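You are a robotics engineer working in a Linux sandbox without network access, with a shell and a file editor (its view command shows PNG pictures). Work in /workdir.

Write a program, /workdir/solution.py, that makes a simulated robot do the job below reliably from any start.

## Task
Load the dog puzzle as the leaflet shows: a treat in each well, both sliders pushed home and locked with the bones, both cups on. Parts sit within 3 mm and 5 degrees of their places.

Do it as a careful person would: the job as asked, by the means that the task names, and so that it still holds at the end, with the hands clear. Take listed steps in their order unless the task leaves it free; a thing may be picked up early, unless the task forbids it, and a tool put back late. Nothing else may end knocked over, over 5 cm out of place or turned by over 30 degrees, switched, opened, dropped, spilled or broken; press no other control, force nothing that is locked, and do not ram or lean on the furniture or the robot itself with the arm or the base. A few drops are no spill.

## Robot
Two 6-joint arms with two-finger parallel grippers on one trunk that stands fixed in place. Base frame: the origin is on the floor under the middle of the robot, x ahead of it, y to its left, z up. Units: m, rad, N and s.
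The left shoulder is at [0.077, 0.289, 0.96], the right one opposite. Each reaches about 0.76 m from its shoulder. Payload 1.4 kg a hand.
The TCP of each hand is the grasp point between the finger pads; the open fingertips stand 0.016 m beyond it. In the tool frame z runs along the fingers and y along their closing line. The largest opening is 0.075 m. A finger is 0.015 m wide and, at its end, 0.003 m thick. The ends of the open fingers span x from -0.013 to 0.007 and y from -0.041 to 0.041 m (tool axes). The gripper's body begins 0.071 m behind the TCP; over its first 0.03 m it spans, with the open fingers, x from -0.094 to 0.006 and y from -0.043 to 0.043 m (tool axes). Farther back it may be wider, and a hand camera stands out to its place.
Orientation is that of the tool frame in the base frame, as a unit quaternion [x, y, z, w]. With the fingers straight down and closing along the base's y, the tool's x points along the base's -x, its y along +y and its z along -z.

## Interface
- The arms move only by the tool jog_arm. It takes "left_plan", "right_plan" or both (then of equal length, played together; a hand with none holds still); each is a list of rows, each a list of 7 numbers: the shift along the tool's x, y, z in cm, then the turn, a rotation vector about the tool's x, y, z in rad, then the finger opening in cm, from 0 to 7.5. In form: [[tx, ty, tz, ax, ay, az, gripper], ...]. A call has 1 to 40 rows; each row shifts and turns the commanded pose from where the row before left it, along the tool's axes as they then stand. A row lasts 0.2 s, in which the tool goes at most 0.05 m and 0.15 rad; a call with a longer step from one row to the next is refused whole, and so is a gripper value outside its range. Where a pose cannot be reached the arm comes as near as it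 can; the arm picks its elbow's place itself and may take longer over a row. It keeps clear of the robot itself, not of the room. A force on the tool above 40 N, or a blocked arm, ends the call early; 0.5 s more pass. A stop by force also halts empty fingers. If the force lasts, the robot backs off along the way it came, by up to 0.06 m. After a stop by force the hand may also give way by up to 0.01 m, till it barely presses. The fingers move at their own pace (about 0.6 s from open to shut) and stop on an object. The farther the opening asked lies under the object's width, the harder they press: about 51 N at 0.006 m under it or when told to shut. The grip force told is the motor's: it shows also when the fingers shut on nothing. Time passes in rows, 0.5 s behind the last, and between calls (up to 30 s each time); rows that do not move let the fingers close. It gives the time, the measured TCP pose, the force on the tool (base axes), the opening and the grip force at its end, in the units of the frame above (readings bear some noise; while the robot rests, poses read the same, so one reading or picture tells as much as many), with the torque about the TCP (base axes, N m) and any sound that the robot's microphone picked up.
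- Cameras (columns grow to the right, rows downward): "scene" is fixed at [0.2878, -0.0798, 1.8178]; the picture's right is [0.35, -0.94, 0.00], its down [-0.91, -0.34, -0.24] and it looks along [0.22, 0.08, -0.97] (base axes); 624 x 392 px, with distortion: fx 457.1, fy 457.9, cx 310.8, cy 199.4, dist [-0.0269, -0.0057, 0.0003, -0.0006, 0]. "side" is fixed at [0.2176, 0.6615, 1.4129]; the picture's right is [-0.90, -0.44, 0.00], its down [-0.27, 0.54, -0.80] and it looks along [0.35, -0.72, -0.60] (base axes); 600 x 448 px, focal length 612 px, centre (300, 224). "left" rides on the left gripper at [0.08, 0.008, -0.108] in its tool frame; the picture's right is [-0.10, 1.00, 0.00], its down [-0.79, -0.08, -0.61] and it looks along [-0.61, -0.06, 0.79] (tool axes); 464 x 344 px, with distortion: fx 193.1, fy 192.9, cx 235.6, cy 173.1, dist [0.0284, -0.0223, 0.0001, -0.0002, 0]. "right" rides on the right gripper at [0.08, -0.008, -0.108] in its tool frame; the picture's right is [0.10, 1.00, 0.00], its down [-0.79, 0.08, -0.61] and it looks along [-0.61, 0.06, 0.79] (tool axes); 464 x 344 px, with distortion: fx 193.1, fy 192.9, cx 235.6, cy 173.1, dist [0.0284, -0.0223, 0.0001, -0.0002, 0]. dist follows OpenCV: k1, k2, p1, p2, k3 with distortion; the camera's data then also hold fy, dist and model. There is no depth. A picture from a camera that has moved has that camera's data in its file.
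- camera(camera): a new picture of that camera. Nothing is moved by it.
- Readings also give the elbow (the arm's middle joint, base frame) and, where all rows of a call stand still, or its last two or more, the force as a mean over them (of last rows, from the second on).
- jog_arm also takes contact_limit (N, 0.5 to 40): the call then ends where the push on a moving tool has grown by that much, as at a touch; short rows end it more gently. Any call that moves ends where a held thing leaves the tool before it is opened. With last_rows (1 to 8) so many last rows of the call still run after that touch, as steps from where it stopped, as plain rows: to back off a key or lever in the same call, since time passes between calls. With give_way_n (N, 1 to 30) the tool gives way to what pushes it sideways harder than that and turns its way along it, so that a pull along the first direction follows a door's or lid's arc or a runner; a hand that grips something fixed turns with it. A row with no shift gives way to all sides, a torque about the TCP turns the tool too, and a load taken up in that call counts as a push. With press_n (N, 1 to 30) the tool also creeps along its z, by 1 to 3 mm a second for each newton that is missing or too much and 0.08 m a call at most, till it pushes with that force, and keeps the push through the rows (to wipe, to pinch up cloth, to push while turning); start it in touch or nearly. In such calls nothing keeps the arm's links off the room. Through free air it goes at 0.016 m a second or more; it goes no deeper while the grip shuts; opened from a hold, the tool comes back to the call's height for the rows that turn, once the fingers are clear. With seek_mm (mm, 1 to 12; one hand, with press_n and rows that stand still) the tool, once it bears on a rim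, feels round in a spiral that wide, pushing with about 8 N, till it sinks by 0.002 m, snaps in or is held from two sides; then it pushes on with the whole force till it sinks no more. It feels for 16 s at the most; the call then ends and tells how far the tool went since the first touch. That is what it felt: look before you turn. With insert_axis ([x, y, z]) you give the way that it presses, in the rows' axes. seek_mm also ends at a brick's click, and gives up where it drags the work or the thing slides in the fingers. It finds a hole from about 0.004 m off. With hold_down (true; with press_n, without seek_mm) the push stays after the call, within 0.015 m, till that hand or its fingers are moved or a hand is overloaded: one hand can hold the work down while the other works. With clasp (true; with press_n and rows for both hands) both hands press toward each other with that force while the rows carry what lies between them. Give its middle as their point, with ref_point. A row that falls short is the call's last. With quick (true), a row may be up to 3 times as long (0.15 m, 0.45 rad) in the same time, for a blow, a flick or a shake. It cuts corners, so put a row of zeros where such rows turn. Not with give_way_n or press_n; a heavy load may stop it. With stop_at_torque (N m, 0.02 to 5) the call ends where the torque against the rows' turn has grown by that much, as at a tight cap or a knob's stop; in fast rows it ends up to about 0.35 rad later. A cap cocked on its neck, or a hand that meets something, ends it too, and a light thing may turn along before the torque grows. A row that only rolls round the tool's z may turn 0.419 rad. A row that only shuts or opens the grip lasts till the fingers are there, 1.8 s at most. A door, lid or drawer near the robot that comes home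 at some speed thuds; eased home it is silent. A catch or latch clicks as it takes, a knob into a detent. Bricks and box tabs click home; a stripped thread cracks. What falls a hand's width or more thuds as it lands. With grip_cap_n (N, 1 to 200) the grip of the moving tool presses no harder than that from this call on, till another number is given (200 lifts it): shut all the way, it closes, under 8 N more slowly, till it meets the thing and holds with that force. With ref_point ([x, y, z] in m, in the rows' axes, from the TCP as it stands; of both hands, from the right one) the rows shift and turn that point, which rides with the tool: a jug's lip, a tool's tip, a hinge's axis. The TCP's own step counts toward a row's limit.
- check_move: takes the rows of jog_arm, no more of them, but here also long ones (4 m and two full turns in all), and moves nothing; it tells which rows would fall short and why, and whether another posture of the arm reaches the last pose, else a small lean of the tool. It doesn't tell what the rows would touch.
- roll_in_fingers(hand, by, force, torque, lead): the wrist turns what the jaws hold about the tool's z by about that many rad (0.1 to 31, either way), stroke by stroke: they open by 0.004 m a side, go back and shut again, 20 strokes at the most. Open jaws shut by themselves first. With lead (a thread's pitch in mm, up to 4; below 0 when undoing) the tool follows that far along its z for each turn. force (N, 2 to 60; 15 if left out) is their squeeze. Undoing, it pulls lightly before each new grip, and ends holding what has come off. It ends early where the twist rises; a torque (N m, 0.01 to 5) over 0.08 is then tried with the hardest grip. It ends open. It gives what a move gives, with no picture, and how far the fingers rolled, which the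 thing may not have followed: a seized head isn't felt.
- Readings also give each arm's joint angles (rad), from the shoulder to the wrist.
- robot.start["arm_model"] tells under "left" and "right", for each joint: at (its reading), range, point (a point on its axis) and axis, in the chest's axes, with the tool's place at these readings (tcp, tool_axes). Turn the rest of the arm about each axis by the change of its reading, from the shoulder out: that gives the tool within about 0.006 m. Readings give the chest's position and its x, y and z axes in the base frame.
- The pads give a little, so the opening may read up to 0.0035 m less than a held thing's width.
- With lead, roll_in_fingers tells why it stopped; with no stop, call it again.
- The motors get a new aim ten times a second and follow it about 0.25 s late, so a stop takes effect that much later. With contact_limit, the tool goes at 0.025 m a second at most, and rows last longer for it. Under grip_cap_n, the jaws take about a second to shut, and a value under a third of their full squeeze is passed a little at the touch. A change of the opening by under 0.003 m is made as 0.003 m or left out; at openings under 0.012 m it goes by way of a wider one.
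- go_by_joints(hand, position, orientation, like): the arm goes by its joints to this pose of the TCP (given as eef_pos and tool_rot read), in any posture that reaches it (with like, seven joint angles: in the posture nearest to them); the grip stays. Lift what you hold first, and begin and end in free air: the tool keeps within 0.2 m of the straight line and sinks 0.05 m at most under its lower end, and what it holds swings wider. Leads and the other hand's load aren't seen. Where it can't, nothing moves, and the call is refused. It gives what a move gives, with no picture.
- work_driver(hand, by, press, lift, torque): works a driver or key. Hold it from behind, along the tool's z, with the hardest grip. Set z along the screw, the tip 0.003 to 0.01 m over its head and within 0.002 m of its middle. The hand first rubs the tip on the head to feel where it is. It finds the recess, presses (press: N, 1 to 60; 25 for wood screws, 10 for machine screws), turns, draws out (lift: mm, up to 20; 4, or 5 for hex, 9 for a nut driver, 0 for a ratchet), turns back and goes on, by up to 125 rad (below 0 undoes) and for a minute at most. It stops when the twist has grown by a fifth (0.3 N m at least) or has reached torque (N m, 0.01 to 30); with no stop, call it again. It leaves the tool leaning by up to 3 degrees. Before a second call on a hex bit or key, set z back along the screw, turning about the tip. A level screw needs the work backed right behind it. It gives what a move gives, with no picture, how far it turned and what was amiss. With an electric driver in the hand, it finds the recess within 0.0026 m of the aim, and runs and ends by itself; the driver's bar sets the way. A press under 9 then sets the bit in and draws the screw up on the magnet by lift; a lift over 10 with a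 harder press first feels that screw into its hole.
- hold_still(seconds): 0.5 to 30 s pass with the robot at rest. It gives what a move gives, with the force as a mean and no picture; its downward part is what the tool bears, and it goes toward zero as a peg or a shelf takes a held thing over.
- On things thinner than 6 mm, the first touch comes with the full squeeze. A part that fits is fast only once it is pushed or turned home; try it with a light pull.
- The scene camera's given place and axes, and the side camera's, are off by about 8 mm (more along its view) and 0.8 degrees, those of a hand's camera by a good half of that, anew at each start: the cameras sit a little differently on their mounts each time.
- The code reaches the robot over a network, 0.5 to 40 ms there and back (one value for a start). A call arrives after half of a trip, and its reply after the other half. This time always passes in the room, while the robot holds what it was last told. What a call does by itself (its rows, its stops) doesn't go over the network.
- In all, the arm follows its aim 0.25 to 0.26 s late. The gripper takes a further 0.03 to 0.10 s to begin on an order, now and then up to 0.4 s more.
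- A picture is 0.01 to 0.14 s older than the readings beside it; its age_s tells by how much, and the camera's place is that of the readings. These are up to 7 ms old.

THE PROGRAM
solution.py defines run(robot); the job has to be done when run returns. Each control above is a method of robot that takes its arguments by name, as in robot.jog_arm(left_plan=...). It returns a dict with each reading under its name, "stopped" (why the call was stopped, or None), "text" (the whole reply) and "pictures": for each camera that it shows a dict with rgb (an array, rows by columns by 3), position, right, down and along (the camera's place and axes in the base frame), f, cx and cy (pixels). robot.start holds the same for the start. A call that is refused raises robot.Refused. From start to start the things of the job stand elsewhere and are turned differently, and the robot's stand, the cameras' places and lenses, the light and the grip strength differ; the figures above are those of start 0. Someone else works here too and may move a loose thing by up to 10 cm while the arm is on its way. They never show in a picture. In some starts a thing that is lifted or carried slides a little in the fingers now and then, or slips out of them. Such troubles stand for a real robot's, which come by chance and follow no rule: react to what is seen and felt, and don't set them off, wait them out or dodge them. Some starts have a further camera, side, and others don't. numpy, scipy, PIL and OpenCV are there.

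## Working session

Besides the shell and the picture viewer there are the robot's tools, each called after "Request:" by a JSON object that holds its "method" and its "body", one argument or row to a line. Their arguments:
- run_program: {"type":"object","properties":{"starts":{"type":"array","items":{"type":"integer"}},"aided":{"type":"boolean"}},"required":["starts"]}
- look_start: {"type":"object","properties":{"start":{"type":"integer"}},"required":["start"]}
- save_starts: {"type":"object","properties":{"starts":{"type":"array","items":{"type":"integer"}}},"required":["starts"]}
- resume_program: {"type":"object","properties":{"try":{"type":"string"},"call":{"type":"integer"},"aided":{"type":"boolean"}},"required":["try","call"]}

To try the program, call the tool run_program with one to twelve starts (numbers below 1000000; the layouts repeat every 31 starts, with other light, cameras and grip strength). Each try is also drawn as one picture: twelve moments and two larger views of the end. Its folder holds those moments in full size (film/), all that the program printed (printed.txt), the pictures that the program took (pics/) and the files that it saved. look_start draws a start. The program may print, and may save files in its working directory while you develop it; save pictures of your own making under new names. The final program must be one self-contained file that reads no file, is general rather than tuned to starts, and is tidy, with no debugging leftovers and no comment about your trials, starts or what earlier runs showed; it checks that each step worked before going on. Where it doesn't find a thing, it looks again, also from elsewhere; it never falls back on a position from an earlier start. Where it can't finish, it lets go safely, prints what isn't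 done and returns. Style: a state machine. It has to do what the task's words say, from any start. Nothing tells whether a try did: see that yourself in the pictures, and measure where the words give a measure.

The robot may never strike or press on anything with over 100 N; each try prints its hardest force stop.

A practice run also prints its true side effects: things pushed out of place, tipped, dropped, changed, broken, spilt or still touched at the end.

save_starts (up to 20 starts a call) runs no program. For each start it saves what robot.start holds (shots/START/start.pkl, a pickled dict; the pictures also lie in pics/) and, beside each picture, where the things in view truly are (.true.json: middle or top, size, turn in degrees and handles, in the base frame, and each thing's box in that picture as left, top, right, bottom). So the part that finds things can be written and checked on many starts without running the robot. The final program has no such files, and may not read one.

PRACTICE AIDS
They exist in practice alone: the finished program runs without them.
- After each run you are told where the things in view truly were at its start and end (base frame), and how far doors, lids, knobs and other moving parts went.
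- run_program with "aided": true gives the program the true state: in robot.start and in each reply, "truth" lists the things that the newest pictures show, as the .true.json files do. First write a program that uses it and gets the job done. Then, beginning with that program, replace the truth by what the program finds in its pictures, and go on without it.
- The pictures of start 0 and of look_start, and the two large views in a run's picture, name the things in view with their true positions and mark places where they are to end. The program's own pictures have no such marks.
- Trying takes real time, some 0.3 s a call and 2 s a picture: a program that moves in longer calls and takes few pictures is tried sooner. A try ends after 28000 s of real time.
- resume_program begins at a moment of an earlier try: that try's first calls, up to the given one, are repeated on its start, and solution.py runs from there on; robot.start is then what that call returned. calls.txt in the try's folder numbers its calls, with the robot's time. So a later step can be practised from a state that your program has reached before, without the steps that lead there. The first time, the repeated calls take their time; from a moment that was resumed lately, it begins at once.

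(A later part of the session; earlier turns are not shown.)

```bash
cd /workdir; cat src/10_geometry.py src/20_shapes.py
```

```text
from dataclasses import dataclass, field

import cv2
import numpy as np
from numpy.linalg import inv, norm
from scipy.spatial import ConvexHull
from scipy.spatial.transform import Rotation

MM = 0.001
DEG = np.pi / 180
UP = np.array([0.0, 0.0, 1.0])
TABLE_Z = 0.740


# ---------------------------------------------------------------- geometry

def rot(vector):
    return cv2.Rodrigues(np.array(vector, float))[0]


def rotvec(matrix):
    return Rotation.from_matrix(matrix).as_rotvec()


def pose(matrix=np.eye(3), place=(0, 0, 0)):
    out = np.eye(4)
    out[:3, :3], out[:3, 3] = matrix, place
    return out


def shift(*place):
    return pose(place=np.ravel(place))


def flat(x, y, z, yaw=0.0):
    return pose(rot([0, 0, yaw]), (x, y, z))


def from_twist(twist):
    """A pose from (rotation vector, shift)."""
    return pose(rot(twist[:3]), twist[3:])


def to_twist(frame):
    return np.r_[rotvec(frame[:3, :3]), frame[:3, 3]]


def carry(frame, points):
    return np.asarray(points) @ frame[:3, :3].T + frame[:3, 3]


def squared(matrix):
    """The rotation nearest to a rounded matrix."""
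    u, _, v = np.linalg.svd(matrix)
    return u @ v


def unit(vectors):
    return vectors / np.maximum(norm(vectors, axis=-1, keepdims=True), 1e-12)


def yaw_of(frame):
    return np.arctan2(frame[1, 0], frame[0, 0])


def tilt_of(frame):
    return np.arccos(np.clip(frame[2, 2], -1, 1))


def wrap(angle, period=2 * np.pi):
    return (angle + period / 2) % period - period / 2


def ramp(value, low, high):
    return np.clip((value - low) / (high - low), 0, 1)


def box_distance(points, half, corner=0.0):
    """Signed distance in the plane from a centred rectangle with round corners."""
    q = np.abs(points[..., :2]) - half + corner
    return norm(np.maximum(q, 0), axis=-1) + np.minimum(q.max(-1), 0) - corner


def inside_hull(planes, points, margin=0.0):
    return (points @ planes[:, :-1].T + planes[:, -1]).max(-1) < margin


def hides(planes, eye, points, margin=0.0):
    """Whether a convex body, given by its planes, lies between the eye and each point."""
    at_eye = planes[:, :3] @ eye + planes[:, 3] - margin
    rate = (points - eye) @ planes[:, :3].T
    cut = -at_eye / np.where(np.abs(rate) < 1e-12, 1e-12, rate)
    enter = np.where(rate < 0, cut, 0).max(1)
    leave = np.where(rate >= 0, cut, 1).min(1)
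    return np.maximum(enter, 0) < np.minimum(leave, 1)


# ---------------------------------------------------------------- shapes (written in mm)

def arc(radius, z, x=0.0, y=0.0, count=32, start=0.0, end=2 * np.pi, stretch=1.0):
    """Points along a level arc, each followed by its outward direction."""
    turn = start + (np.arange(count) + 0.5) / count * (end - start)
    points = np.c_[x + radius * np.cos(turn), y + stretch * radius * np.sin(turn), np.full(count, z)]
    return np.c_[points * MM, unit(np.c_[np.cos(turn), np.sin(turn) / stretch, np.zeros(count)])]


def line(a, b, z, count):
    """Points along a level line, each followed by the direction to the line's right."""
    share = (np.arange(count)[:, None] + 1) / (count + 1)
    points = np.c_[np.multiply(a, 1 - share) + np.multiply(b, share), np.full(count, z)]
    return np.c_[points * MM, np.tile(unit(np.array([b[1] - a[1], a[0] - b[0], 0.0])), (count, 1))]


def mirrored(rows, axes="x"):
    for axis in axes:
        signs = np.ones(rows.shape[1])
        signs[["xy".index(axis), 3 + "xy".index(axis)]] = -1
        rows = np.vstack([rows, rows * signs])
    return rows


def turned(*profile, x=0.0, y=0.0, count=32):
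    """The corners of a round body with the given (radius, height) profile."""
    return np.vstack([arc(radius, z, x, y, count)[:, :3] for radius, z in profile])


def block(xs, ys, zs):
    return np.array([[x, y, z] for x in xs for y in ys for z in zs]) * MM


def planes_of(corners):
    return np.unique(ConvexHull(corners).equations.round(6), axis=0)


def chroma(rgb):
    """Red against green, yellow against blue, and the brightness."""
    light = rgb.mean(-1)
    red, green, blue = np.moveaxis(rgb, -1, 0)
    return (red - green) / (light + 20), ((red + green) / 2 - blue) / (light + 20), light


def like_board(rgb):
    a, b, _ = chroma(rgb)
    return ramp(-a, 0.08, 0.18) * ramp(-b, -0.18, -0.05)


def like_wood(rgb):
    a, b, _ = chroma(rgb)
    return ramp(a, 0.07, 0.12) * ramp(2.6 * a - b, -0.05, 0.05)


def like_metal(rgb):
    a, b, _ = chroma(rgb)
    return ramp(-np.abs(a), -0.16, -0.1) * ramp(-np.abs(b), -0.32, -0.22)


def like_cup(rgb):
    a, b, _ = chroma(rgb)
    return ramp(-a, -0.06, 0.04) * ramp(b, 0.18, 0.32)


def like_slider(rgb):
    a, b, light = chroma(rgb)
    return ramp(a * (light + 20), 35, 60) * ramp(b, 0.2, 0.35)


def like_treat(rgb):
    a, b, _ = chroma(rgb)
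    return ramp(a, 0.04, 0.14) * ramp(b, -0.05, 0.08)


def like_bone(rgb):
    a, b, light = chroma(rgb)
    return ramp(-np.abs(a - 0.02), -0.2, -0.11) * ramp(-np.abs(b - 0.08), -0.36, -0.24) * ramp(light, 35, 70)


class Kind:
    """A kind of part. Its frame stands on its foot, z up, x along its length."""

    def __init__(self, name, like, pieces, face, rims, use_silhouette, period, colour_weight):
        self.name, self.like, self.pieces = name, like, pieces
        self.face = face                        # the level outline by which it is searched for
        self.rims = np.vstack([face, *rims])    # all level edges that show from above
        self.use_silhouette = use_silhouette
        self.period = period                    # the turn after which it looks the same; 0: round
        self.colour_weight = colour_weight
        self.planes = [planes_of(piece) for piece in pieces]
        self.corners = np.vstack(pieces)
        self.height = self.corners[:, 2].max()
        self.radius = norm(self.corners[:, :2], axis=1).max()


QUARTERS = [(1, 1), (1, -1), (-1, 1), (-1, -1)]

TREAT = Kind("treat", like_treat, [turned((11.0, 0), (11.3, 6), (10.9, 12))],
             arc(10.9, 12, count=48), [], True, 0, 0.0)
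SLIDER = Kind("slider", like_slider,
              [np.vstack([turned((4.5, 0), (4.5, 4.5), x=21 * i, y=17.4 * j, count=12) for i, j in QUARTERS]),
               turned((8.4, 4.5), (8.4, 26))],
              mirrored(np.vstack([line((25.5, 0), (25.5, 17.4), 4.5, 12), line((21, 21.9), (0, 21.9), 4.5, 14),
                                  arc(4.5, 4.5, 21, 17.4, 4, 0, np.pi / 2)]), "xy"),
              [arc(8.2, 26)], False, np.pi, 0.5)
BONE = Kind("bone", like_bone,
            [turned((9.6, 0), (9.6, 30)), block((-15.8, 15.8), (-7.1, 7.1), (30, 42))]
            + [turned((6.5, 30), (6.5, 42), x=15.8 * i, y=5.3 * j, count=16) for i, j in QUARTERS],
            mirrored(np.vstack([line((9.5, 7.1), (0, 7.1), 42, 6), arc(6.5, 42, 15.8, 5.3, 16, -0.8, 2.7)]), "xy"),
            [], True, np.pi, 0.15)
CUP = Kind("cup", like_cup, [turned((26.1, 0), (24.6, 21.3), (10, 32), count=48), turned((9.4, 32), (9.4, 45))],
           arc(24.6, 21.3, count=64), [arc(9.2, 45)], True, 0, 0.7)

# The board's frame lies in the middle of its top, x along its length, the channels towards +y.
BOARD_HALF = np.array([148.0, 94.0]) * MM
BOARD_HEIGHT = 34 * MM
CHANNEL_Y, CHANNEL_FLOOR = 45.35, -10.0
ENTRY_X, LIP_X, END_X = 25.85, 83.7, 136.35
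ENTRY_HALF, LIP_HALF = 22.35, 17.5
HOLE_X, WELL_X = 72.5, 110.5
SEAT_X, SEAT_Y, SEAT_RADIUS, SEAT_FLOOR = 86.65, -47.5, 26.6, -6.1
TRAY_HALF = np.array([115.0, 125.0]) * MM
TRAY_FLOOR, TRAY_RIM = 4 * MM, 12 * MM
OUTER, RECESS, PAINT = range(3)


def board_edges():
    """Rows of: point, direction to the darker or outer side, sort of edge."""
    low, high = CHANNEL_Y - ENTRY_HALF, CHANNEL_Y + ENTRY_HALF
    near, far = CHANNEL_Y - LIP_HALF, CHANNEL_Y + LIP_HALF
    inward = np.array([1, 1, 1, -1, -1, -1])
    sorts = {
        OUTER: [line((131.3, 94), (0, 94), 0, 30), line((0, -94), (131.3, -94), 0, 30),
                line((148, -77.3), (148, 77.3), 0, 36), arc(16.7, 0, 131.3, 77.3, 5, 0, np.pi / 2),
                arc(16.7, 0, 131.3, -77.3, 5, -np.pi / 2, 0)],
        RECESS: [line((ENTRY_X, high), (LIP_X, high), 0, 20), line((LIP_X, low), (ENTRY_X, low), 0, 20),
                 line((LIP_X, far), (END_X, far), 0, 20), line((END_X, near), (LIP_X, near), 0, 20),
                 line((ENTRY_X, low), (ENTRY_X, high), 0, 16), line((END_X, far), (END_X, near), 0, 13),
                 arc(10.1, CHANNEL_FLOOR, HOLE_X, CHANNEL_Y, 24) * inward,
                 arc(16.45, CHANNEL_FLOOR, WELL_X, CHANNEL_Y, 32) * inward,
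                 arc(SEAT_RADIUS, 0, SEAT_X, SEAT_Y, 60) * inward,
                 arc(17.5, SEAT_FLOOR, SEAT_X, SEAT_Y, 36) * inward],
        PAINT: [arc(11.15, 0, 0, -42.35, 14, -np.pi / 2, np.pi / 2, stretch=0.81),
                arc(4.45, 0, 5.45, -21.65, 14, stretch=1.33), arc(4.45, 0, 14.4, -30.4, 14, stretch=1.33)]}
    return mirrored(np.vstack([np.c_[rows, np.full(len(rows), sort)] for sort in sorts for rows in sorts[sort]]))


BOARD_EDGES = board_edges()

# The hand, in the tool's frame.
FINGER_END = 16 * MM
CAMERA_MOUNT = {"left": pose(rot([-0.4962, -0.5480, 1.6017]), (0.080, 0.008, -0.108)),
                "right": pose(rot([-0.5332, -0.4840, 1.4157]), (0.080, -0.008, -0.108))}


def hand_pieces(opening):
    """Convex bodies that cover the fingers and the gripper at this opening."""
    gap = opening / MM / 2
    sections = [block((-8, 5), (gap, gap + 3.2), (16,)), block((-24, 4), (gap, gap + 8.5), (-6,)),
                block((-46, 4), (gap, gap + 20), (-31,)), block((-66, 5), (gap, gap + 38), (-55,))]
    finger = [np.vstack(pair) for pair in zip(sections, sections[1:])]
    body = block((-94, 8), (-gap - 42, gap + 42), (-55, -100))
    return finger + [piece * (1, -1, 1) for piece in finger] + [body]


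def finger_outline(opening):
    """The fingertips' outline as the hand's camera sees it: points, tangents, outward directions."""
    corners = np.array([[-36.2, 1.05, -20.6], [-8.4, 0.55, 15.4], [4.2, 0.55, 15.4],
                        [4.2, 3.3, 15.4], [1.7, 9.1, -6.6], [1.7, 19.0, -30.6]]) * MM
    rows = []
    for k, (count, away) in enumerate([(14, (0, -1, 0)), (4, (0, -1, 0)), (2, UP), (10, (0, 1, 0)), (14, (0, 1, 0))]):
        for point in np.linspace(corners[k], corners[k + 1], count + 2)[1:-1]:
            rows.append([point + (0, opening / 2, 0), unit(corners[k + 1] - corners[k]), away])
    rows = np.array(rows)
    return np.concatenate([rows, rows * (1, -1, 1)]).transpose(1, 0, 2)
```

```bash
cd /workdir; cat src/30_picture.py src/40_finders.py
```

```text
# ---------------------------------------------------------------- pictures

class Picture:
    """One picture with its lens. Poses called `seen` are given in the camera's frame."""

    def __init__(self, data):
        self.data = data
        self.rgb = cv2.GaussianBlur(np.asarray(data["rgb"], np.float32), (0, 0), 0.6)
        self.size = np.array(self.rgb.shape[1::-1])
        self.focal = np.array([data["f"], data.get("fy", data["f"])])
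        self.centre = np.array([data["cx"], data["cy"]])
        self.dist = np.array(data.get("dist", np.zeros(5)), float)
        axes = np.c_[data["right"], data["down"], data["along"]]
        self.told = pose(squared(axes), data["position"])
        self.camera = self.told
        self.blockers = []

    def project(self, points):
        xy = points[..., :2] / np.maximum(points[..., 2:], 0.005)
        x, y = xy[..., 0], xy[..., 1]
        k1, k2, p1, p2, k3 = self.dist
        r2 = np.minimum(x * x + y * y, 2.6)
        radial = 1 + r2 * (k1 + r2 * (k2 + r2 * k3))
        bent = np.stack([x * radial + 2 * p1 * x * y + p2 * (r2 + 2 * x * x),
                         y * radial + 2 * p2 * x * y + p1 * (r2 + 2 * y * y)], -1)
        return bent * self.focal + self.centre

    def sample(self, pixels, image=None):
        pixels = np.asarray(pixels, np.float32)
        return cv2.remap(self.rgb if image is None else image, pixels[..., 0], pixels[..., 1],
                         cv2.INTER_CUBIC, borderMode=cv2.BORDER_REPLICATE)

    def shows(self, points, others=()):
        """Which points (camera frame) lie in the picture, behind neither the gripper nor other bodies."""
        pixels = self.project(points)
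        good = (points[:, 2] > 0.03) & (pixels > 3).all(1) & (pixels < self.size - 4).all(1)
        for planes in [*self.blockers, *others]:
            good[good] = ~hides(planes, np.zeros(3), points[good], 1.0 * MM)
        return good

    def from_above(self, middle, half, z, cell):
        """The picture laid on the level plane at height z: colours, what is valid, and the places."""
        xs, ys = (np.arange(-round(h / cell), round(h / cell) + 1) * cell + m for m, h in zip(middle, half))
        places = np.stack(np.meshgrid(xs, ys, [z]), -1)[:, :, 0]
        points = carry(inv(self.camera), places)
        coarse = points[::3, ::3]
        valid = self.shows(coarse.reshape(-1, 3)).reshape(coarse.shape[:2])
        valid = cv2.erode(valid.astype(np.uint8), np.ones((2, 2))).repeat(3, 0).repeat(3, 1)
        return self.sample(self.project(points)), valid[:len(ys), :len(xs)] > 0, places

    def find_edges(self, pixels, normals, reach, judge):
        """Look along each normal for the best edge; give its place and whether there is one.

        judge(inner, outer, step) rates the colours on the two sides of each possible edge.
        """
        along = np.arange(-reach - 2, reach + 2.01, 0.5)
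        colours = self.sample(pixels[:, None] + normals[:, None] * along[:, None])
        step = colours[:, 5:-3] - colours[:, 3:-5]
        strength, fitness = judge(colours[:, :-8], colours[:, 8:], step)
        peak = np.zeros(strength.shape, bool)
        peak[:, 1:-1] = (strength[:, 1:-1] >= strength[:, 2:]) & (strength[:, 1:-1] > strength[:, :-2])
        along = along[4:-4]
        score = np.sqrt(np.maximum(strength, 0)) * fitness * peak * np.exp(-0.7 * (along / reach) ** 2)
        rows, best = np.arange(len(pixels)), np.clip(score.argmax(1), 1, len(along) - 2)
        before, at, after = (strength[rows, best + k] for k in (-1, 0, 1))
        offset = along[best] + 0.25 * np.clip((before - after) / np.minimum(before - 2 * at + after, -1e-6), -1, 1)
        return pixels + normals * offset[:, None], (score[rows, best] > 0.5) & (at > 2.5)


@dataclass
class Fit:
    seen: np.ndarray
    agree: int = 0              # edge points that lie on the model
    share: float = 0.0          # their share of the points that should show
    information: np.ndarray = field(default_factory=lambda: np.zeros((6, 6)))


def fit_edges(picture, seen, outline, reaches, sigma, anchor=None, prior=None):
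    """Move a model till its outline lies on the picture's edges.

    outline(seen) gives model points, their normals in the picture and a judge for find_edges.
    The pose stays near `prior` by `sigma` (3 turns, 3 shifts) in the frame `anchor`.
    """
    prior = seen if prior is None else prior
    anchor = prior if anchor is None else anchor
    base = inv(anchor) @ prior
    twist = to_twist(inv(anchor) @ seen @ inv(base))
    stiffness = np.diag(1 / np.square(sigma))
    for reach in reaches:
        points, normals, judge = outline(seen)
        if len(points) < 8:
            return Fit(seen)
        edges, found = picture.find_edges(picture.project(carry(seen, points)), normals, reach, judge)
        local, edges, normals = carry(base, points[found]), edges[found], normals[found]
        for _ in range(4):
            arms = local @ rot(twist[:3]).T
            placed = carry(anchor, arms + twist[3:])
            pixels = picture.project(placed)
            miss = ((pixels - edges) * normals).sum(1)
            slope = np.stack([((picture.project(placed + 1e-6 * axis) - pixels) * normals).sum(1)
                              for axis in anchor[:3, :3].T], 1) / 1e-6
            jacobian = np.c_[np.cross(arms, slope), slope]
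            weight = 1 / (1 + (miss / (0.4 * reach)) ** 2) ** 2 / (0.4 * reach) ** 2
            information = jacobian.T @ (jacobian * weight[:, None])
            change = -np.linalg.solve(information + stiffness, jacobian.T @ (weight * miss) + stiffness @ twist)
            twist = np.r_[rotvec(rot(change[:3]) @ rot(twist[:3])), twist[3:] + change[3:]]
        seen = anchor @ from_twist(twist) @ base
    agree = int((np.abs(miss) < 0.8).sum())
    return Fit(seen, agree, agree / len(points), information)


def outward(picture, seen, points, tangents, away):
    """Normals in the picture of model edges, pointing to the side of `away`."""
    pixels = picture.project(carry(seen, points))
    run = picture.project(carry(seen, points + 1e-4 * tangents)) - pixels
    normals = unit(np.c_[run[:, 1], -run[:, 0]])
    side = ((picture.project(carry(seen, points + 1e-4 * away)) - pixels) * normals).sum(1)
    return normals * np.where(side < 0, -1, 1)[:, None]


def silhouette(picture, seen, pieces, others=(), spacing=1.5):
    """Model points on the outer outline of a body of convex pieces, with their normals."""
    hulls = []
    for piece in pieces:
        pixels = picture.project(carry(seen, piece))
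        order = cv2.convexHull(pixels.astype(np.float32), returnPoints=False).ravel()
        order = np.r_[order, order[0]]
        sides = np.diff(pixels[order], axis=0)
        normals = unit(np.c_[sides[:, 1], -sides[:, 0]])
        lines = np.c_[normals, -(normals * pixels[order[:-1]]).sum(1)]
        length = np.r_[0, np.cumsum(norm(sides, axis=1))]
        at = np.linspace(0, length[-1], int(np.clip(length[-1] / spacing, 4, 400)), endpoint=False)
        side = np.searchsorted(length, at, "right") - 1
        share = ((at - length[side]) / (length[side + 1] - length[side]))[:, None]
        hulls.append((piece[order[side]] * (1 - share) + piece[order[side + 1]] * share, normals[side], lines))
    kept = []
    for points, normals, own in hulls:
        beyond = picture.project(carry(seen, points)) + normals
        free = picture.shows(carry(seen, points), others)
        for _, _, lines in hulls:
            if lines is not own:
                free &= ~inside_hull(lines, beyond, 0.3)
        kept.append(np.c_[points, normals][free])
    kept = np.vstack(kept)
    return kept[:, :3], kept[:, 3:]


# ---------------------------------------------------------------- finding the board, the fingers and the parts

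def bodies(kind, seen):
    """The planes of a part's pieces in the camera's frame."""
    return [planes @ inv(seen) for planes in kind.planes]


def fit_board(picture, seen, reaches, sigma, others=(), anchor=np.eye(4)):
    def outline(seen):
        points, away, sort = BOARD_EDGES[:, :3], BOARD_EDGES[:, 3:6], BOARD_EDGES[:, 6]
        eye = inv(seen)[:3, 3]
        through = (points + (eye - points) * points[:, 2:] / (points[:, 2:] - eye[2])) / MM
        x, y = np.abs(through[:, 0]), through[:, 1]
        in_channel = (x > ENTRY_X + 2) & (x < END_X - 2) & (
            np.abs(y - CHANNEL_Y) < np.where(x < LIP_X, ENTRY_HALF, LIP_HALF) - 2)
        keep = (points[:, 2] == 0) | in_channel | (np.hypot(x - SEAT_X, y - SEAT_Y) < SEAT_RADIUS - 2)
        keep &= picture.shows(carry(seen, points), others)
        points, away, sort = points[keep], away[keep], sort[keep, None]
        skyline = (sort == OUTER) & (((eye - points) * away).sum(1, keepdims=True) < 0)

        def judge(inner, outer, step):
            before, after = like_board(inner), like_board(outer)
            teal = step[..., 0] - step[..., 1:].mean(-1)
            fitness = np.where(sort == PAINT, after * (inner[..., 0] > 1.3 * outer[..., 0]),
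                               before * np.where(skyline, 1 - after, after))
            return np.where(skyline, teal, -step.mean(-1)), fitness

        return points, outward(picture, seen, points, np.cross(away, UP), away), judge

    return fit_edges(picture, seen, outline, reaches, sigma, anchor)


def fit_fingers(picture, seen, opening):
    points, tangents, away = finger_outline(opening)

    def judge(inner, outer, step):
        a, b, light = chroma(inner)
        dark_grey = ramp(-np.hypot(a, b), -0.32, -0.17) * ramp(-light, -120, -80)
        return norm(step, axis=-1), dark_grey * ramp(norm(outer - inner, axis=-1), 8, 25)

    def outline(seen):
        return points, outward(picture, seen, points, tangents, away), judge

    return fit_edges(picture, seen, outline, (14, 10, 7, 5, 3, 2), [0.4 * DEG] * 3 + [5 * MM] * 3)


def fit_part(picture, kind, seen, reaches, sigma, anchor=None, prior=None, others=()):
    def outline(seen):
        eye = inv(seen)[:3, 3]
        points, away = kind.rims[:, :3], kind.rims[:, 3:]
        keep = picture.shows(carry(seen, points), others) & (eye[2] > points[:, 2])
        for planes in kind.planes:
            keep &= ~hides(planes, eye, points + 0.6 * MM * (away + UP))
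        if kind.use_silhouette:
            keep &= (unit(eye - points) * away).sum(1) > 0.15
        points, away = points[keep], away[keep]
        normals = outward(picture, seen, points, np.cross(away, UP), away)
        contrast = np.full(len(points), 0.0 if kind.use_silhouette else 0.3)
        if kind.use_silhouette:
            more, more_normals = silhouette(picture, seen, kind.pieces, others)
            points, normals = np.vstack([points, more]), np.vstack([normals, more_normals])
            contrast = np.r_[contrast, np.full(len(more), 0.6)]

        def judge(inner, outer, step):
            return norm(step, axis=-1), kind.like(inner) * (1 - contrast[:, None] * kind.like(outer))

        return points, normals, judge

    return fit_edges(picture, seen, outline, reaches, sigma, anchor, prior)


def match_face(picture, kind, middle, half, floor, cell):
    """Rate every place round `middle` for an upright part. Gives the scores, the best yaws and the places."""
    rgb, valid, places = picture.from_above(middle, half, floor + kind.face[0, 2], cell)
    level = np.log(np.maximum(rgb, 0) + 25)
    gx, gy = (cv2.Sobel(level, cv2.CV_32F, *order) / 8 for order in ((1, 0), (0, 1)))
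    energy = (gx * gx + gy * gy).sum(-1) + (18 * cell) ** 2 + 0.012 ** 2
    directions = [(gx * gx - gy * gy).sum(-1) / energy * valid, 2 * (gx * gy).sum(-1) / energy * valid]
    colour = (kind.like(rgb) * valid).astype(np.float32)
    radius = int(kind.radius / cell + 6 * MM / cell) + 1
    grid = np.stack(np.meshgrid(*[np.arange(-radius, radius + 1)] * 2), -1)
    scores = []
    yaws = np.arange(0, kind.period, 10 * DEG) if kind.period else np.zeros(1)
    for yaw in yaws:
        points, away = (kind.face[:, k:k + 3] @ rot([0, 0, yaw]).T for k in (0, 3))
        offsets = grid[:, :, None] - points[:, :2] / cell
        near = np.prod(np.maximum(1 - np.abs(offsets), 0), -1) / len(points)
        angle = 2 * np.arctan2(away[:, 1], away[:, 0])
        edge = sum(cv2.filter2D(image, -1, (near @ wave(angle)).astype(np.float32))
                   for image, wave in zip(directions, (np.cos, np.sin)))
        nearest = norm(offsets, axis=-1).argmin(-1)
        beyond = ((grid * cell - points[nearest, :2]) * away[nearest, :2]).sum(-1)
        inner, outer = (cv2.filter2D(colour, -1, (zone / zone.sum()).astype(np.float32))
                        for zone in (beyond < -1.5 * MM, (beyond > 2 * MM) & (beyond < 6 * MM)))
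        scores.append(ramp(inner, 0.2, 0.6) * ((1 - kind.colour_weight) * edge + kind.colour_weight * (inner - outer)))
    return np.max(scores, 0), yaws[np.argmax(scores, 0)], places


def peaks(scores, yaws, places, floor, least, apart):
    """The best matches as (score, pose), no two nearer than `apart`."""
    scores, found = scores.copy(), []
    while scores.max() > least and len(found) < 8:
        best = np.unravel_index(scores.argmax(), scores.shape)
        found.append((float(scores[best]), flat(*places[best][:2], floor, yaws[best])))
        scores[norm(places - places[best], axis=-1) < apart] = 0
    return found


def match_rectangle(mask, valid, places, half, cell):
    """The pose of the rectangle that a mask fills best, and how well."""
    image = ((2 * mask - 1) * valid).astype(np.float32)
    radius = int(norm(half) / cell) + 6
    grid = np.stack(np.meshgrid(*[np.arange(-radius, radius + 1) * cell] * 2), -1)

    def rate(yaw):
        beyond = box_distance(grid @ rot([0, 0, yaw])[:2, :2], half, 15 * MM)
        inner, outer = (beyond < 0) & (beyond > -0.04), (beyond > 0) & (beyond < 0.012)
        scores = cv2.filter2D(image, -1, (0.7 * inner / inner.sum() - 0.3 * outer / outer.sum()).astype(np.float32))
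        best = np.unravel_index(scores.argmax(), scores.shape)
        return float(scores[best]), yaw, tuple(places[best])

    _, yaw, _ = max(map(rate, np.arange(0, np.pi, 6 * DEG)))
    score, yaw, place = max(map(rate, yaw + np.arange(-4, 5) * DEG))
    return score, flat(*place, yaw)


def search_board(picture, middle, half, sigma):
    """Find the board anywhere in a region, whichever way round it lies."""
    rgb, valid, places = picture.from_above(middle, half, TABLE_Z + BOARD_HEIGHT, 4 * MM)
    _, rough = match_rectangle(like_board(rgb), valid, places, BOARD_HALF, 4 * MM)
    guesses = [inv(picture.camera) @ rough @ flat(0, 0, 0, turn) for turn in (0, np.pi)]
    return max((fit_board(picture, seen, (6, 4, 3, 2), sigma, anchor=seen) for seen in guesses),
               key=lambda fit: fit.agree)
```

```bash
cd /workdir; cat dev/xlib.py dev/kin.py dev/lib.py dev/vis.py dev/a5.py dev/t1.py tab.py; ls runs/*
```

```text
import numpy as np, cv2, pickle, time
from scipy.spatial.transform import Rotation as Rot
def pose(R,p):
    T=np.eye(4); T[:3,:3]=R; T[:3,3]=p; return T
def rv(v): return Rot.from_rotvec(v).as_matrix()
def logR(R): return Rot.from_matrix(R).as_rotvec()
DOWN=np.diag([-1.,1,-1])
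def toolR(yaw,tilt=0): return rv([0,0,yaw])@rv([0,-tilt,0])@DOWN
class X:
    def __init__(s,robot):
        s.r=robot; s.last=robot.start; s.log=[]
        s.cmd={h:s.meas(h) for h in('left','right')}; s.g={'left':7.5,'right':7.5}
        s.rec('start',robot.start)
    def rec(s,tag,o):
        s.log.append((tag,{k:v.copy() for k,v in s.cmd.items()},o))
    def meas(s,h): return pose(Rot.from_quat(s.last[h+'_tool_rot']).as_matrix(),s.last[h+'_eef_pos'])
    def rows(s,h,T,step=0.03,g=None,still=0):
        A=s.cmd[h]; d=T[:3,3]-A[:3,3]; w=logR(A[:3,:3].T@T[:3,:3])
        n=max(1,int(np.ceil(max(np.linalg.norm(d)/step,np.linalg.norm(w)/0.12))))
        if g is not None: s.g[h]=g
        out=[];R=A[:3,:3]
        for i in range(n):
            out.append([*(R.T@d/n*100),*(w/n),s.g[h]]); R=R@rv(w/n)
        out+=[[0,0,0,0,0,0,s.g[h]]]*still
        s.cmd[h]=T.copy()
        return [[float(x) for x in r] for r in out]
    def move(s,h,T,step=0.03,g=None,still=0,tag='',**kw):
        rows=s.rows(h,T,step,g,still)
        for i in range(0,len(rows),40):
            s.last=s.r.jog_arm(**{h+'_plan':rows[i:i+40]},**kw)
        s.rec('move '+h+' '+tag,s.last); s.show(h,tag)
    def show(s,h,tag=''):
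        M=s.meas(h);C=s.cmd[h]
        print(f"{s.last['clock']:.1f}",h,tag,'cmd',C[:3,3].round(4),'err mm',((M[:3,3]-C[:3,3])*1000).round(1),'deg',np.degrees(logR(M[:3,:3]@C[:3,:3].T)).round(1),'F',s.last[h+'_force'],'op',s.last[h+'_opening'],s.last[h+'_gripper_force'],s.last['stopped'],list(s.last.get('pictures',{})))
    def pic(s,c,tag=''):
        o=s.r.camera(camera=c); s.rec('pic '+c+' '+tag,o); return o
    def save(s): pickle.dump(s.log,open('log.pkl','wb'))
    def path(s,h,Ts,tag='',g=None,still=0,**kw):
        rows=[]
        for T in Ts: rows+=s.rows(h,T,0.045,g)
        rows+=[[0,0,0,0,0,0,s.g[h]]]*still
        for i in range(0,len(rows),40):
            s.last=s.r.jog_arm(**{h+'_plan':rows[i:i+40]},**kw)
            for k in s.last:
                if 'reach' in k: print(k,s.last[k])
        s.rec('move '+h+' '+tag,s.last); s.show(h,tag)
    def joints(s,h,K,q,tag='',**kw):
        q0=K.ik(s.cmd[h],jq(s.last,h))
        n=max(1,int(np.ceil(np.abs(q-q0).max()/0.075)))
        s.path(h,[K.fk(q0+(q-q0)*(i+1)/n) for i in range(n)],tag,**kw)
class Kin:
    def __init__(s,start,h):
        m=start['arm_model'][h]; k=[0,1,3,4,5,6]
        ch=np.array(start['chest position'])
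        s.at=np.array(m['at'])[k]; s.lo,s.hi=np.array(m['range'])[k].T
        s.pt=np.array(m['point'])[k]+ch; s.ax=np.array(m['axis'])[k]; s.ax/=np.linalg.norm(s.ax,axis=1)[:,None]
        u,_,v=np.linalg.svd(np.array(m['tool_axes']).T)
        s.M=pose(u@v,np.array(m['tcp'])+ch)
    def chain(s,q):
        T=np.eye(4); P=[];A=[]
        for p,a,d in zip(s.pt,s.ax,q-s.at):
            P.append(T[:3,:3]@p+T[:3,3]); A.append(T[:3,:3]@a)
            R=cv2.Rodrigues(a*d)[0]; T=T@pose(R,p-R@p)
        return T@s.M,np.array(P),np.array(A)
    def fk(s,q): return s.chain(q)[0]
    def jac(s,q):
        T,P,A=s.chain(q); return T,np.vstack([np.cross(A,T[:3,3]-P).T,A.T])
    def ik(s,G,q):
        q=np.array(q,float)
        for i in range(40):
            T,J=s.jac(q); e=np.r_[G[:3,3]-T[:3,3],logR(G[:3,:3]@T[:3,:3].T)]
            if np.abs(e).max()<1e-6: return q
            d=np.linalg.solve(J.T@J+1e-6*np.eye(6),J.T@e); q+=d*min(1,0.4/np.abs(d).max())
        return None
    def ok(s,q,m=0.08): return q is not None and (q>s.lo+m).all() and (q<s.hi-m).all() and q[2]>0.55
def jq(o,h): return np.array(o[h+'_joint angles'])[[0,1,3,4,5,6]]
import glob,pickle,sys,os,time
for _f in sorted(glob.glob('/workdir/src/*.py')): exec(compile(open(_f).read(),_f,'exec'))
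np.set_printoptions(linewidth=200,suppress=True,precision=2)
from vis import mont,pics
def shot(i): return pickle.load(open(f'/workdir/shots/{i}/start.pkl','rb'))
def draw(pic,sets,c=None,r=50,s=360):
    if c is None: c=sets[0].mean(0)
    c=np.array(c,float); k=s/(2*r)
    im=cv2.warpAffine(np.asarray(pic.data['rgb']),np.array([[k,0,s/2-k*c[0]],[0,k,s/2-k*c[1]]]),(s,s),flags=cv2.INTER_CUBIC)
    for uv,col in zip(sets,[(255,0,255),(0,0,255),(255,255,0),(255,0,0)]):
        for u in (uv-c)*k+s/2: cv2.circle(im,tuple(np.clip(u*16,-1e5,1e5).astype(int)),14,col,-1,cv2.LINE_AA,4)
    return im
import numpy as np, cv2, pickle
from scipy.spatial.transform import Rotation as Rot
from scipy.optimize import least_squares
from scipy import ndimage as ni
def pose(R,p):
    T=np.eye(4); T[:3,:3]=R; T[:3,3]=p; return T
def rv(v): return cv2.Rodrigues(np.array(v,float))[0]
def logR(R): return Rot.from_matrix(R).as_rotvec()
inv=np.linalg.inv
def camT(p):
    R=np.c_[p['right'],p['down'],p['along']]; u,_,v=np.linalg.svd(R); return pose(u@v,p['position'])
def projc(p,Q):
    x=Q[...,0]/Q[...,2]; y=Q[...,1]/Q[...,2]
    k1,k2,p1,p2,k3=p.get('dist',np.zeros(5)); r=np.minimum(x*x+y*y,2.8); s=1+k1*r+k2*r*r+k3*r**3
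    return np.stack([(x*s+2*p1*x*y+p2*(r+2*x*x))*p['f']+p['cx'],(y*s+p1*(r+2*y*y)+2*p2*x*y)*p.get('fy',p['f'])+p['cy']],-1)
def ap(T,P): return P@T[:3,:3].T+T[:3,3]
def pics(run):
    L=pickle.load(open(run+'/log.pkl','rb')); out=[]; last=None
    for t,c,o in L:
        if t.startswith('pic'):
            n=list(o['pictures'])[0]; p=dict(o['pictures'][n]); p['name']=n; p['tag']=t; p['state']=last; p['cmd']=c; p['truth']=o.get('truth'); out.append(p)
        else: last=o
    return out
def mont(ims,n,name,k=1.):
    ims=[i[...,::-1] if i.ndim==3 else np.dstack([i]*3) for i in ims]
    h=max(i.shape[0] for i in ims); w=max(i.shape[1] for i in ims)
    ims=[np.pad(i,((0,h-i.shape[0]),(0,w-i.shape[1]),(0,0))) for i in ims]
    while len(ims)%n: ims=ims+[ims[0]*0]
    cv2.imwrite(name,cv2.resize(np.vstack([np.hstack(ims[i:i+n]) for i in range(0,len(ims),n)]),None,fx=k,fy=k,interpolation=cv2.INTER_CUBIC if k>=1 else cv2.INTER_AREA))
from vis import *
exec(open('kin.py').read())
np.set_printoptions(linewidth=220,suppress=True,precision=2)
g,V=pickle.load(open('ba.pkl','rb'))
def ex(x): return pose(rv(x[:3]),x[3:])
for run in ('005_start8','005_start9','005_start15'):
    st=pickle.load(open(f'../runs/{run}/log.pkl','rb'))[0][2]
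    for h in ('left','right'):
        K=Kin(st,h); A=[p for p in V if p['run']==run and p['name']==h]
        C=inv(pose(Rot.from_quat(st[h+'_tool_rot']).as_matrix(),st[h+'_eef_pos']))@camT(st['pictures'][h])
        for p in A: p['q']=K.ik(camT(p)@inv(C),jq(p['state'],h))
        for p,p0 in zip(A[1:],A): p['dq']=p['q']-p0['q']
        U=[p for p in A[1:] if p['n']>250 and p['m']<.25 and 'board' in p['tag']]
        def err(x,p,mode):
            q=p['q'];T,P,A=K.chain(q); dq=x[:6].copy()
            rr=lambda a:np.hypot(*(a-P[0])[:2])
            hand=(P[5]+T[:3,3])/2
            dq[1]+=x[18]*(rr(P[3])+.5*rr(hand)+rr(P[2])-.9); dq[2]+=x[19]*(rr(P[3])+.5*rr(hand)-1.5*rr(P[2])-.35)
            dq[3]+=x[20]*np.cross(hand-P[3],[0,0,-1])@A[3]*5; dq[4]+=x[21]*np.cross(hand-P[4],[0,0,-1])@A[4]*5
            if mode>=2: dq+=x[22:28]*np.tanh(p['dq']/.01)
            m=K.fk(q+dq); t=p['B']@ex(x[12:18])@inv(p['T'])@inv(ex(x[6:12])@C)
            return np.r_[np.degrees(logR(t[:3,:3]@m[:3,:3].T))*3,(t-m)[:3,3]*1000],t,q+dq
        def res(x,mode): return np.r_[np.ravel([err(x,p,mode)[0] for p in U]),x/np.r_[[.03]*6,[.008]*3,[.004]*3,.005,.005,.01,.005,.005,.005,[.05]*10]*.4]
        for mode in (1,2):
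            s=least_squares(res,np.zeros(28),args=(mode,),x_scale=.01,max_nfev=6); r=s.fun[:-28].reshape(-1,6)/[3,3,3,1,1,1]
            print(run,h,mode,'res',r.std(0),'dq',np.degrees(s.x[:6]),'\n    mount',np.degrees(s.x[6:9]),s.x[9:12]*1000,'B',s.x[12:18]*1000,np.degrees(s.x[18:22]),'play',s.x[22:]*1000)
        if h=='left' and run=='005_start9':
            for p in A:
                if 'ramp' in p['tag']:
                    e,t,q=err(s.x,p,1); print(p['tag'][-5:],(p['q']*1000).round(0),e/[3,3,3,1,1,1],((K.ik(t,q)-q)*1000).round(0),(camT(p)@inv(C))[:3,3]*1000-np.array(p['state']['left_eef_pos'])*1000)
from lib import *
sys.path.insert(0,'..'); os.chdir('..')
from tab import truth
N={'liver treat':TREAT,'puzzle slider':SLIDER,'locking bone':BONE,'puzzle cup':CUP}
for i in range(31):
    t0=time.time(); pic=Picture(shot(i)['pictures']['scene']); T=truth(i)
    b=[t for t in T if t['name']=='dog puzzle board'][0]
    f=search_board(pic,(.52,.1),(.35,.55),[.5*DEG,.5*DEG,.1,.02,.02,.01]); B=pic.camera@f.seen
    s=f"{i} B {f.agree} {f.share:.2f} {((B[:3,3]-[*b['centre'][:2],.774])*1000).round()} {np.degrees(wrap(yaw_of(B)-b['yaw']*DEG)):.0f}"
    rgb,valid,places=pic.from_above((.52,-.1),(.35,.45),.748,.004); sc,Tr=match_rectangle(like_metal(rgb),valid,places,TRAY_HALF,.004)
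    t=[t for t in T if 'tray' in t['name']][0]; off=Tr[:2,3]-t['centre'][:2]; s+=f" T {sc:.2f} {(off*1000).round()} {np.degrees(wrap(yaw_of(Tr),np.pi)):.0f}"
    for n,k in N.items():
        pk=peaks(*match_face(pic,k,(.51,-.13),(.26,.25),.742,.0015),.742,.2,.02)
        tr=[np.array(t['centre'][:2])+off for t in T if t['name']==n]
        good=[max([sc for sc,P in pk if norm(P[:2,3]-c)<.012],default=0) for c in tr]
        bad=[(sc,P[:2,3]) for sc,P in pk if min(norm(P[:2,3]-c) for c in tr)>=.012][:1]
        s+=f" |{k.name[0]} {min(good):.2f}"+''.join(f" x{sc:.2f}({p[0]:.2f},{p[1]:.2f})" for sc,p in bad)
    print(s,f'{time.time()-t0:.1f}s')
import json,pickle,glob,numpy as np
def truth(i):
    out=[]
    for c in ['scene','side','left','right']:
        try: t=json.load(open(f'shots/{i}/pics/000_{c}.true.json'))['things']
        except: continue
        for x in t:
            if not any(x['name']==y['name'] and x['centre']==y['centre'] for y in out): out.append(x)
    return out
if __name__=='__main__':
  for i in range(31):
    t=truth(i); d=pickle.load(open(f'shots/{i}/start.pkl','rb'))
    s=f'{i} '
    for n,a in [('dog puzzle board','B'),('puzzle parts tray','T')]:
        for x in t:
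            if x['name']==n: s+=f"{a}{x['centre']} {x['yaw']:.0f} {x['size'] if a=='B' else ''} "
    s+=f"L{d['left_eef_pos']} R{d['right_eef_pos']} {d['chest position'][2]} cam{d['pictures']['scene']['position'].round(2)} f{d['pictures']['scene']['f']} {d['pictures']['left']['f']} {d['pictures']['left']['rgb'].shape}"
    print(s)
    s='    '
    for n,a in [('liver treat','t'),('puzzle slider','s'),('locking bone','b'),('puzzle cup','c')]:
        for x in t:
            if x['name']==n: s+=f"{a}({x['centre'][0]:.2f},{x['centre'][1]:.2f}"+(f",{x['yaw']:.0f}" if a in 'sb' else '')+(f" TILT{x['tilt']}" if x['tilt'] else '')+') '
    print(s, set(x['name'] for x in t)-{'dog puzzle board','puzzle parts tray','liver treat','puzzle slider','locking bone','puzzle cup'})
runs/003_start8:
pics

runs/004_start8:
calls.txt
film.png
log.pkl
printed.txt
solution.py

runs/005_start15:
calls.txt
film.png
printed.txt
solution.py

runs/005_start8:
calls.txt
film.png
printed.txt
solution.py

runs/005_start9:
calls.txt
film.png
printed.txt
solution.py
```

```bash
cd /workdir; cat dev/a4.py dev/e2.py; python3 -c "
import pickle,numpy as np
np.set_printoptions(precision=4,suppress=True,linewidth=160)
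s=pickle.load(open('shots/0/start.pkl','rb'))
print(s.keys()); import pprint; pprint.pprint(s['arm_model'],width=170)
print({k:(v if k!='rgb' else v.shape) for k,v in s['pictures']['left'].items()})
"; cat shots/0/pics/*scene.true.json | head -c 1500
```

```text
from vis import *
exec(open('kin.py').read())
np.set_printoptions(linewidth=220,suppress=True,precision=2)
g,V=pickle.load(open('ba.pkl','rb'))
def ex(x): return pose(rv(x[:3]),x[3:])
for run in ('005_start8','005_start9','005_start15'):
    st=pickle.load(open(f'../runs/{run}/log.pkl','rb'))[0][2]
    print(run,[ (i,p['state']['clock']) for i,(p,p2) in enumerate(zip(V[1:],V)) if p['run']==p2['run']==run and not np.allclose(p['B'],p2['B'])])
    for h in ('left','right'):
        K=Kin(st,h); U=[p for p in V if p['run']==run and p['name']==h and p['n']>250 and p['m']<.25 and 'board' in p['tag']]
        M=[pose(Rot.from_quat(p['state'][h+'_tool_rot']).as_matrix(),p['state'][h+'_eef_pos']) for p in U]
        Cs=np.array([inv(m)@camT(p) for m,p in zip(M,U)]); C=pose(Rot.from_matrix(Cs[:,:3,:3]).mean().as_matrix(),Cs[:,:3,3].mean(0))
        M=[camT(p)@inv(C) for p in U]; Q=[K.ik(m,jq(p['state'],h)) for m,p in zip(M,U)]
        Tt=[p['B']@inv(p['T'])@inv(C) for p in U]
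        E=np.array([np.r_[np.degrees(logR(t[:3,:3]@m[:3,:3].T)),(t-m)[:3,3]*1000] for t,m in zip(Tt,M)])
        print(h,len(U),'mount',(C[:3,3]*1000),np.round(logR(C[:3,:3]),4).tolist(),Cs[:,:3,3].std(0)*1000); print('  err mean',E.mean(0),'std',E.std(0))
        def res(x,mode):
            o=[]
            for q,p in zip(Q,U):
                T,P,A=K.chain(q); dq=x[:6].copy()
                if mode>=1:
                    rr=lambda a:np.hypot(*(a-P[0])[:2])
                    hand=(P[5]+T[:3,3])/2
                    dq[1]+=x[18]*(rr(P[3])+.5*rr(hand)+rr(P[2])-.9); dq[2]+=x[19]*(rr(P[3])+.5*rr(hand)-1.5*rr(P[2])-.35)
                    dq[3]+=x[20]*np.cross(hand-P[3],[0,0,-1])@A[3]*5; dq[4]+=x[21]*np.cross(hand-P[4],[0,0,-1])@A[4]*5
                if mode>=2:
                    dq+=x[22:28]*np.tanh((K.ik(p['cmd'][h],q)-q)/.004)
                m=K.fk(q+dq); t=p['B']@ex(x[12:18])@inv(p['T'])@inv(ex(x[6:12])@C)
                o.append(np.r_[np.degrees(logR(t[:3,:3]@m[:3,:3].T))*3,(t-m)[:3,3]*1000])
            return np.r_[np.ravel(o),x/np.r_[[.03]*6,[.008]*3,[.004]*3,.001,.001,.01,.0005,.0005,.0002,[.05]*10]*.4]
        for mode in (0,1):
            s=least_squares(res,np.zeros(28),args=(mode,),x_scale=.01,max_nfev=6); r=s.fun[:-28].reshape(-1,6)/[3,3,3,1,1,1]
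            print('  mode',mode,'res',r.std(0),'dq',np.degrees(s.x[:6]),'mount',np.degrees(s.x[6:9]),s.x[9:12]*1000,'B',s.x[12:18]*1000,np.degrees(s.x[18:22]))
def run(robot):
    x=X(robot); K={h:Kin(robot.start,h) for h in ('left','right')}
    rng=np.random.default_rng(int(robot.start['left_eef_pos'][0]*1e4))
    def park(h):
        sg=1 if h=='left' else -1
        T=x.cmd[h].copy(); T[2,3]=max(T[2,3],0.86); x.move(h,T)
        x.joints(h,K[h],K[h].ik(pose(toolR(0.6*sg),[0.28,0.45*sg,0.95]),[0,.5,1.4,1.1,1.57,0]))
    try:
        park('left'); park('right')
        o=x.pic('scene')
        b=[t for t in o['truth'] if t['name']=='dog puzzle board'][0]['centre']
        for h in ('left','right'):
            k=K[h]; n=0
            while n<(30 if h=='left' else 20):
                p=np.array([b[0]+rng.uniform(-.1,.09),b[1]+rng.uniform(-.14,.14),rng.uniform(.83,.88)])
                az=np.arctan2(p[1]-k.pt[0][1],p[0]-k.pt[0][0])
                R=rv([0,0,az])@rv([rng.uniform(-.25,.25),-rng.uniform(-.1,.5),0])@toolR(rng.uniform(-1.7,1.7))
                q=k.ik(pose(R,p),[0,.7,1.2,1.0,1.57,0])
                if not k.ok(q): continue
                x.joints(h,k,q); x.pic(h,'board'); n+=1
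            if h=='left':
                q0=k.ik(pose(toolR(-0.3,0.1),[b[0],b[1],0.84]),[0,.7,1.2,1.0,1.57,0])
                x.joints(h,k,q0)
                for j in range(6):
                    q=q0.copy(); st=0.003 if j<3 else 0.005
                    for i,d in enumerate([1]*6+[-1]*12+[1]*6):
                        q[j]+=d*st; x.joints(h,k,q,tag=f'ramp{j}')
                        if i%3==2: x.pic(h,f'ramp{j}')
            park(h)
    finally:
        x.save()
dict_keys(['stopped', 'text', 'clock', 'left_eef_pos', 'left_tool_rot', 'left_force', 'left_moment', 'left_opening', 'left_gripper_force', 'left_joint angles', 'left_elbow', 'right_eef_pos', 'right_tool_rot', 'right_force', 'right_moment', 'right_opening', 'right_gripper_force', 'right_joint angles', 'right_elbow', 'chest position', 'chest axes', 'pictures', 'arm_model'])
{'left': {'at': [0.59812, 0.37036, 0.00017, 1.4289, 1.3343, 1.56382, 0.59481],
          'axis': [[0.0, 0.0, -1.0],
                   [0.5631, 0.8264, 0.0],
                   [0.0, 0.0, 0.0],
                   [0.5631, 0.8264, 0.0],
                   [0.5631, 0.8264, 0.0],
                   [0.8264, -0.5631, 0.0081],
                   [-0.0027, 0.0104, 0.9999]],
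          'point': [[0.06, 0.3, -0.0409],
                    [0.0765, 0.2887, 0.0],
                    [0.0765, 0.2887, 0.0],
                    [0.1555, 0.2349, 0.2461],
                    [0.3639, 0.0929, 0.2491],
                    [0.3971, 0.0703, 0.1754],
                    [0.3645, 0.0922, 0.1398]],
          'range': [[-2.58309, 3.01942], [-1.53589, 2.05949], [0.0, 0.0], [0.03491, 3.05433], [-1.53589, 1.53589], [0.03491, 3.10669], [-2.05949, 2.05949]],
          'slides': [False, False, False, False, False, False, False],
          'tcp': [0.3209, 0.091, 0.0086],
          'tool_axes': [[-1.0, 0.0033, -0.0028], [0.0033, 0.9999, -0.0104], [0.0027, -0.0104, -0.9999]]},
 'right': {'at': [-0.61401, 0.07889, 0.0, 1.57376, 1.47358, 1.58842, -0.61488],
           'axis': [[0.0, 0.0, 1.0],
                    [0.5761, 0.8174, 0.0],
                    [0.0, 0.0, 0.0],
                    [0.5761, 0.8174, 0.0],
                    [0.5761, 0.8174, 0.0],
                    [-0.8173, 0.5761, -0.0152],
                    [0.0022, -0.0232, -0.9997]],
           'point': [[0.06, -0.3, -0.0409],
                     [0.0764, -0.3115, 0.0],
                     [0.0764, -0.3115, 0.0],
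                     [0.0934, -0.3235, 0.2632],
                     [0.297, -0.467, 0.3029],
                     [0.3302, -0.4904, 0.2295],
                     [0.298, -0.4685, 0.1936]],
           'range': [[-2.58309, 3.01942], [-1.53589, 2.05949], [0.0, 0.0], [0.03491, 3.05433], [-1.53589, 1.53589], [0.03491, 3.10669], [-2.05949, 2.05949]],
           'slides': [False, False, False, False, False, False, False],
           'tcp': [0.2542, -0.4716, 0.0626],
           'tool_axes': [[-1.0, -0.0008, -0.0022], [-0.0007, 0.9997, -0.0232], [0.0022, -0.0232, -0.9997]]}}
{'position': array([0.2394, 0.1003, 1.0753]), 'right': array([ 0.1003,  0.995 , -0.0094]), 'down': array([ 0.7845, -0.0732,  0.6158]), 'along': array([ 0.612 , -0.0692, -0.7878]), 'f': 193.1, 'cx': 235.6, 'cy': 173.1, 'fy': 192.9, 'dist': array([ 0.0284, -0.0223,  0.0001, -0.0002,  0.    ]), 'model': 'radial', 'age_s': 0.034, 'rgb': (344, 464, 3)}
{"time_s": 0.0, "things": [{"name": "dog puzzle board", "centre": [0.526, 0.186, 0.757], "size": [0.296, 0.188, 0.034], "yaw": -93.0, "tilt": 0, "foot_top_z": [0.74, 0.774], "box": [166, 116, 310, 232]}, {"name": "liver treat", "centre": [0.487, -0.042, 0.75], "size": [0.023, 0.023, 0.012], "yaw": 102.0, "tilt": 0, "foot_top_z": [0.744, 0.756], "box": [319, 215, 328, 225]}, {"name": "liver treat", "centre": [0.489, -0.114, 0.75], "size": [0.023, 0.023, 0.012], "yaw": 125.0, "tilt": 0, "foot_top_z": [0.744, 0.756], "box": [348, 224, 358, 234]}, {"name": "liver treat", "centre": [0.481, -0.156, 0.75], "size": [0.023, 0.023, 0.012], "yaw": -90.0, "tilt": 0, "foot_top_z": [0.744, 0.756], "box": [364, 233, 374, 243]}, {"name": "liver treat", "centre": [0.428, -0.023, 0.746], "size": [0.023, 0.023, 0.012], "yaw": 163.0, "tilt": 0, "foot_top_z": [0.74, 0.752], "box": [303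, 235, 312, 246]}, {"name": "puzzle slider", "centre": [0.549, -0.062, 0.757], "size": [0.051, 0.044, 0.026], "yaw": -90.0, "tilt": 0, "foot_top_z": [0.744, 0.77], "box": [328, 187, 353, 210]}, {"name": "puzzle cup", "centre": [0.621, -0.07, 0.766], "size": [0.052, 0.052, 0.045], "yaw": -90.0, "tilt": 0, "foot_top_z": [0.744, 0.789], "box": [342, 160, 364, 183]}, {"name": "locking bone", "centre": [0.537, -0.13, 0.765], "size": [0.044, 0.023, 0.042], "yaw": -90.0, "tilt": 0, "foot_top_z": [0.744, 0.786], "box": [357, 202, 378, 217]}, {"name": "puzzle slider", "centre": [0.549, -0.198, 0.757], "size": [0.051, 0.044, 
```

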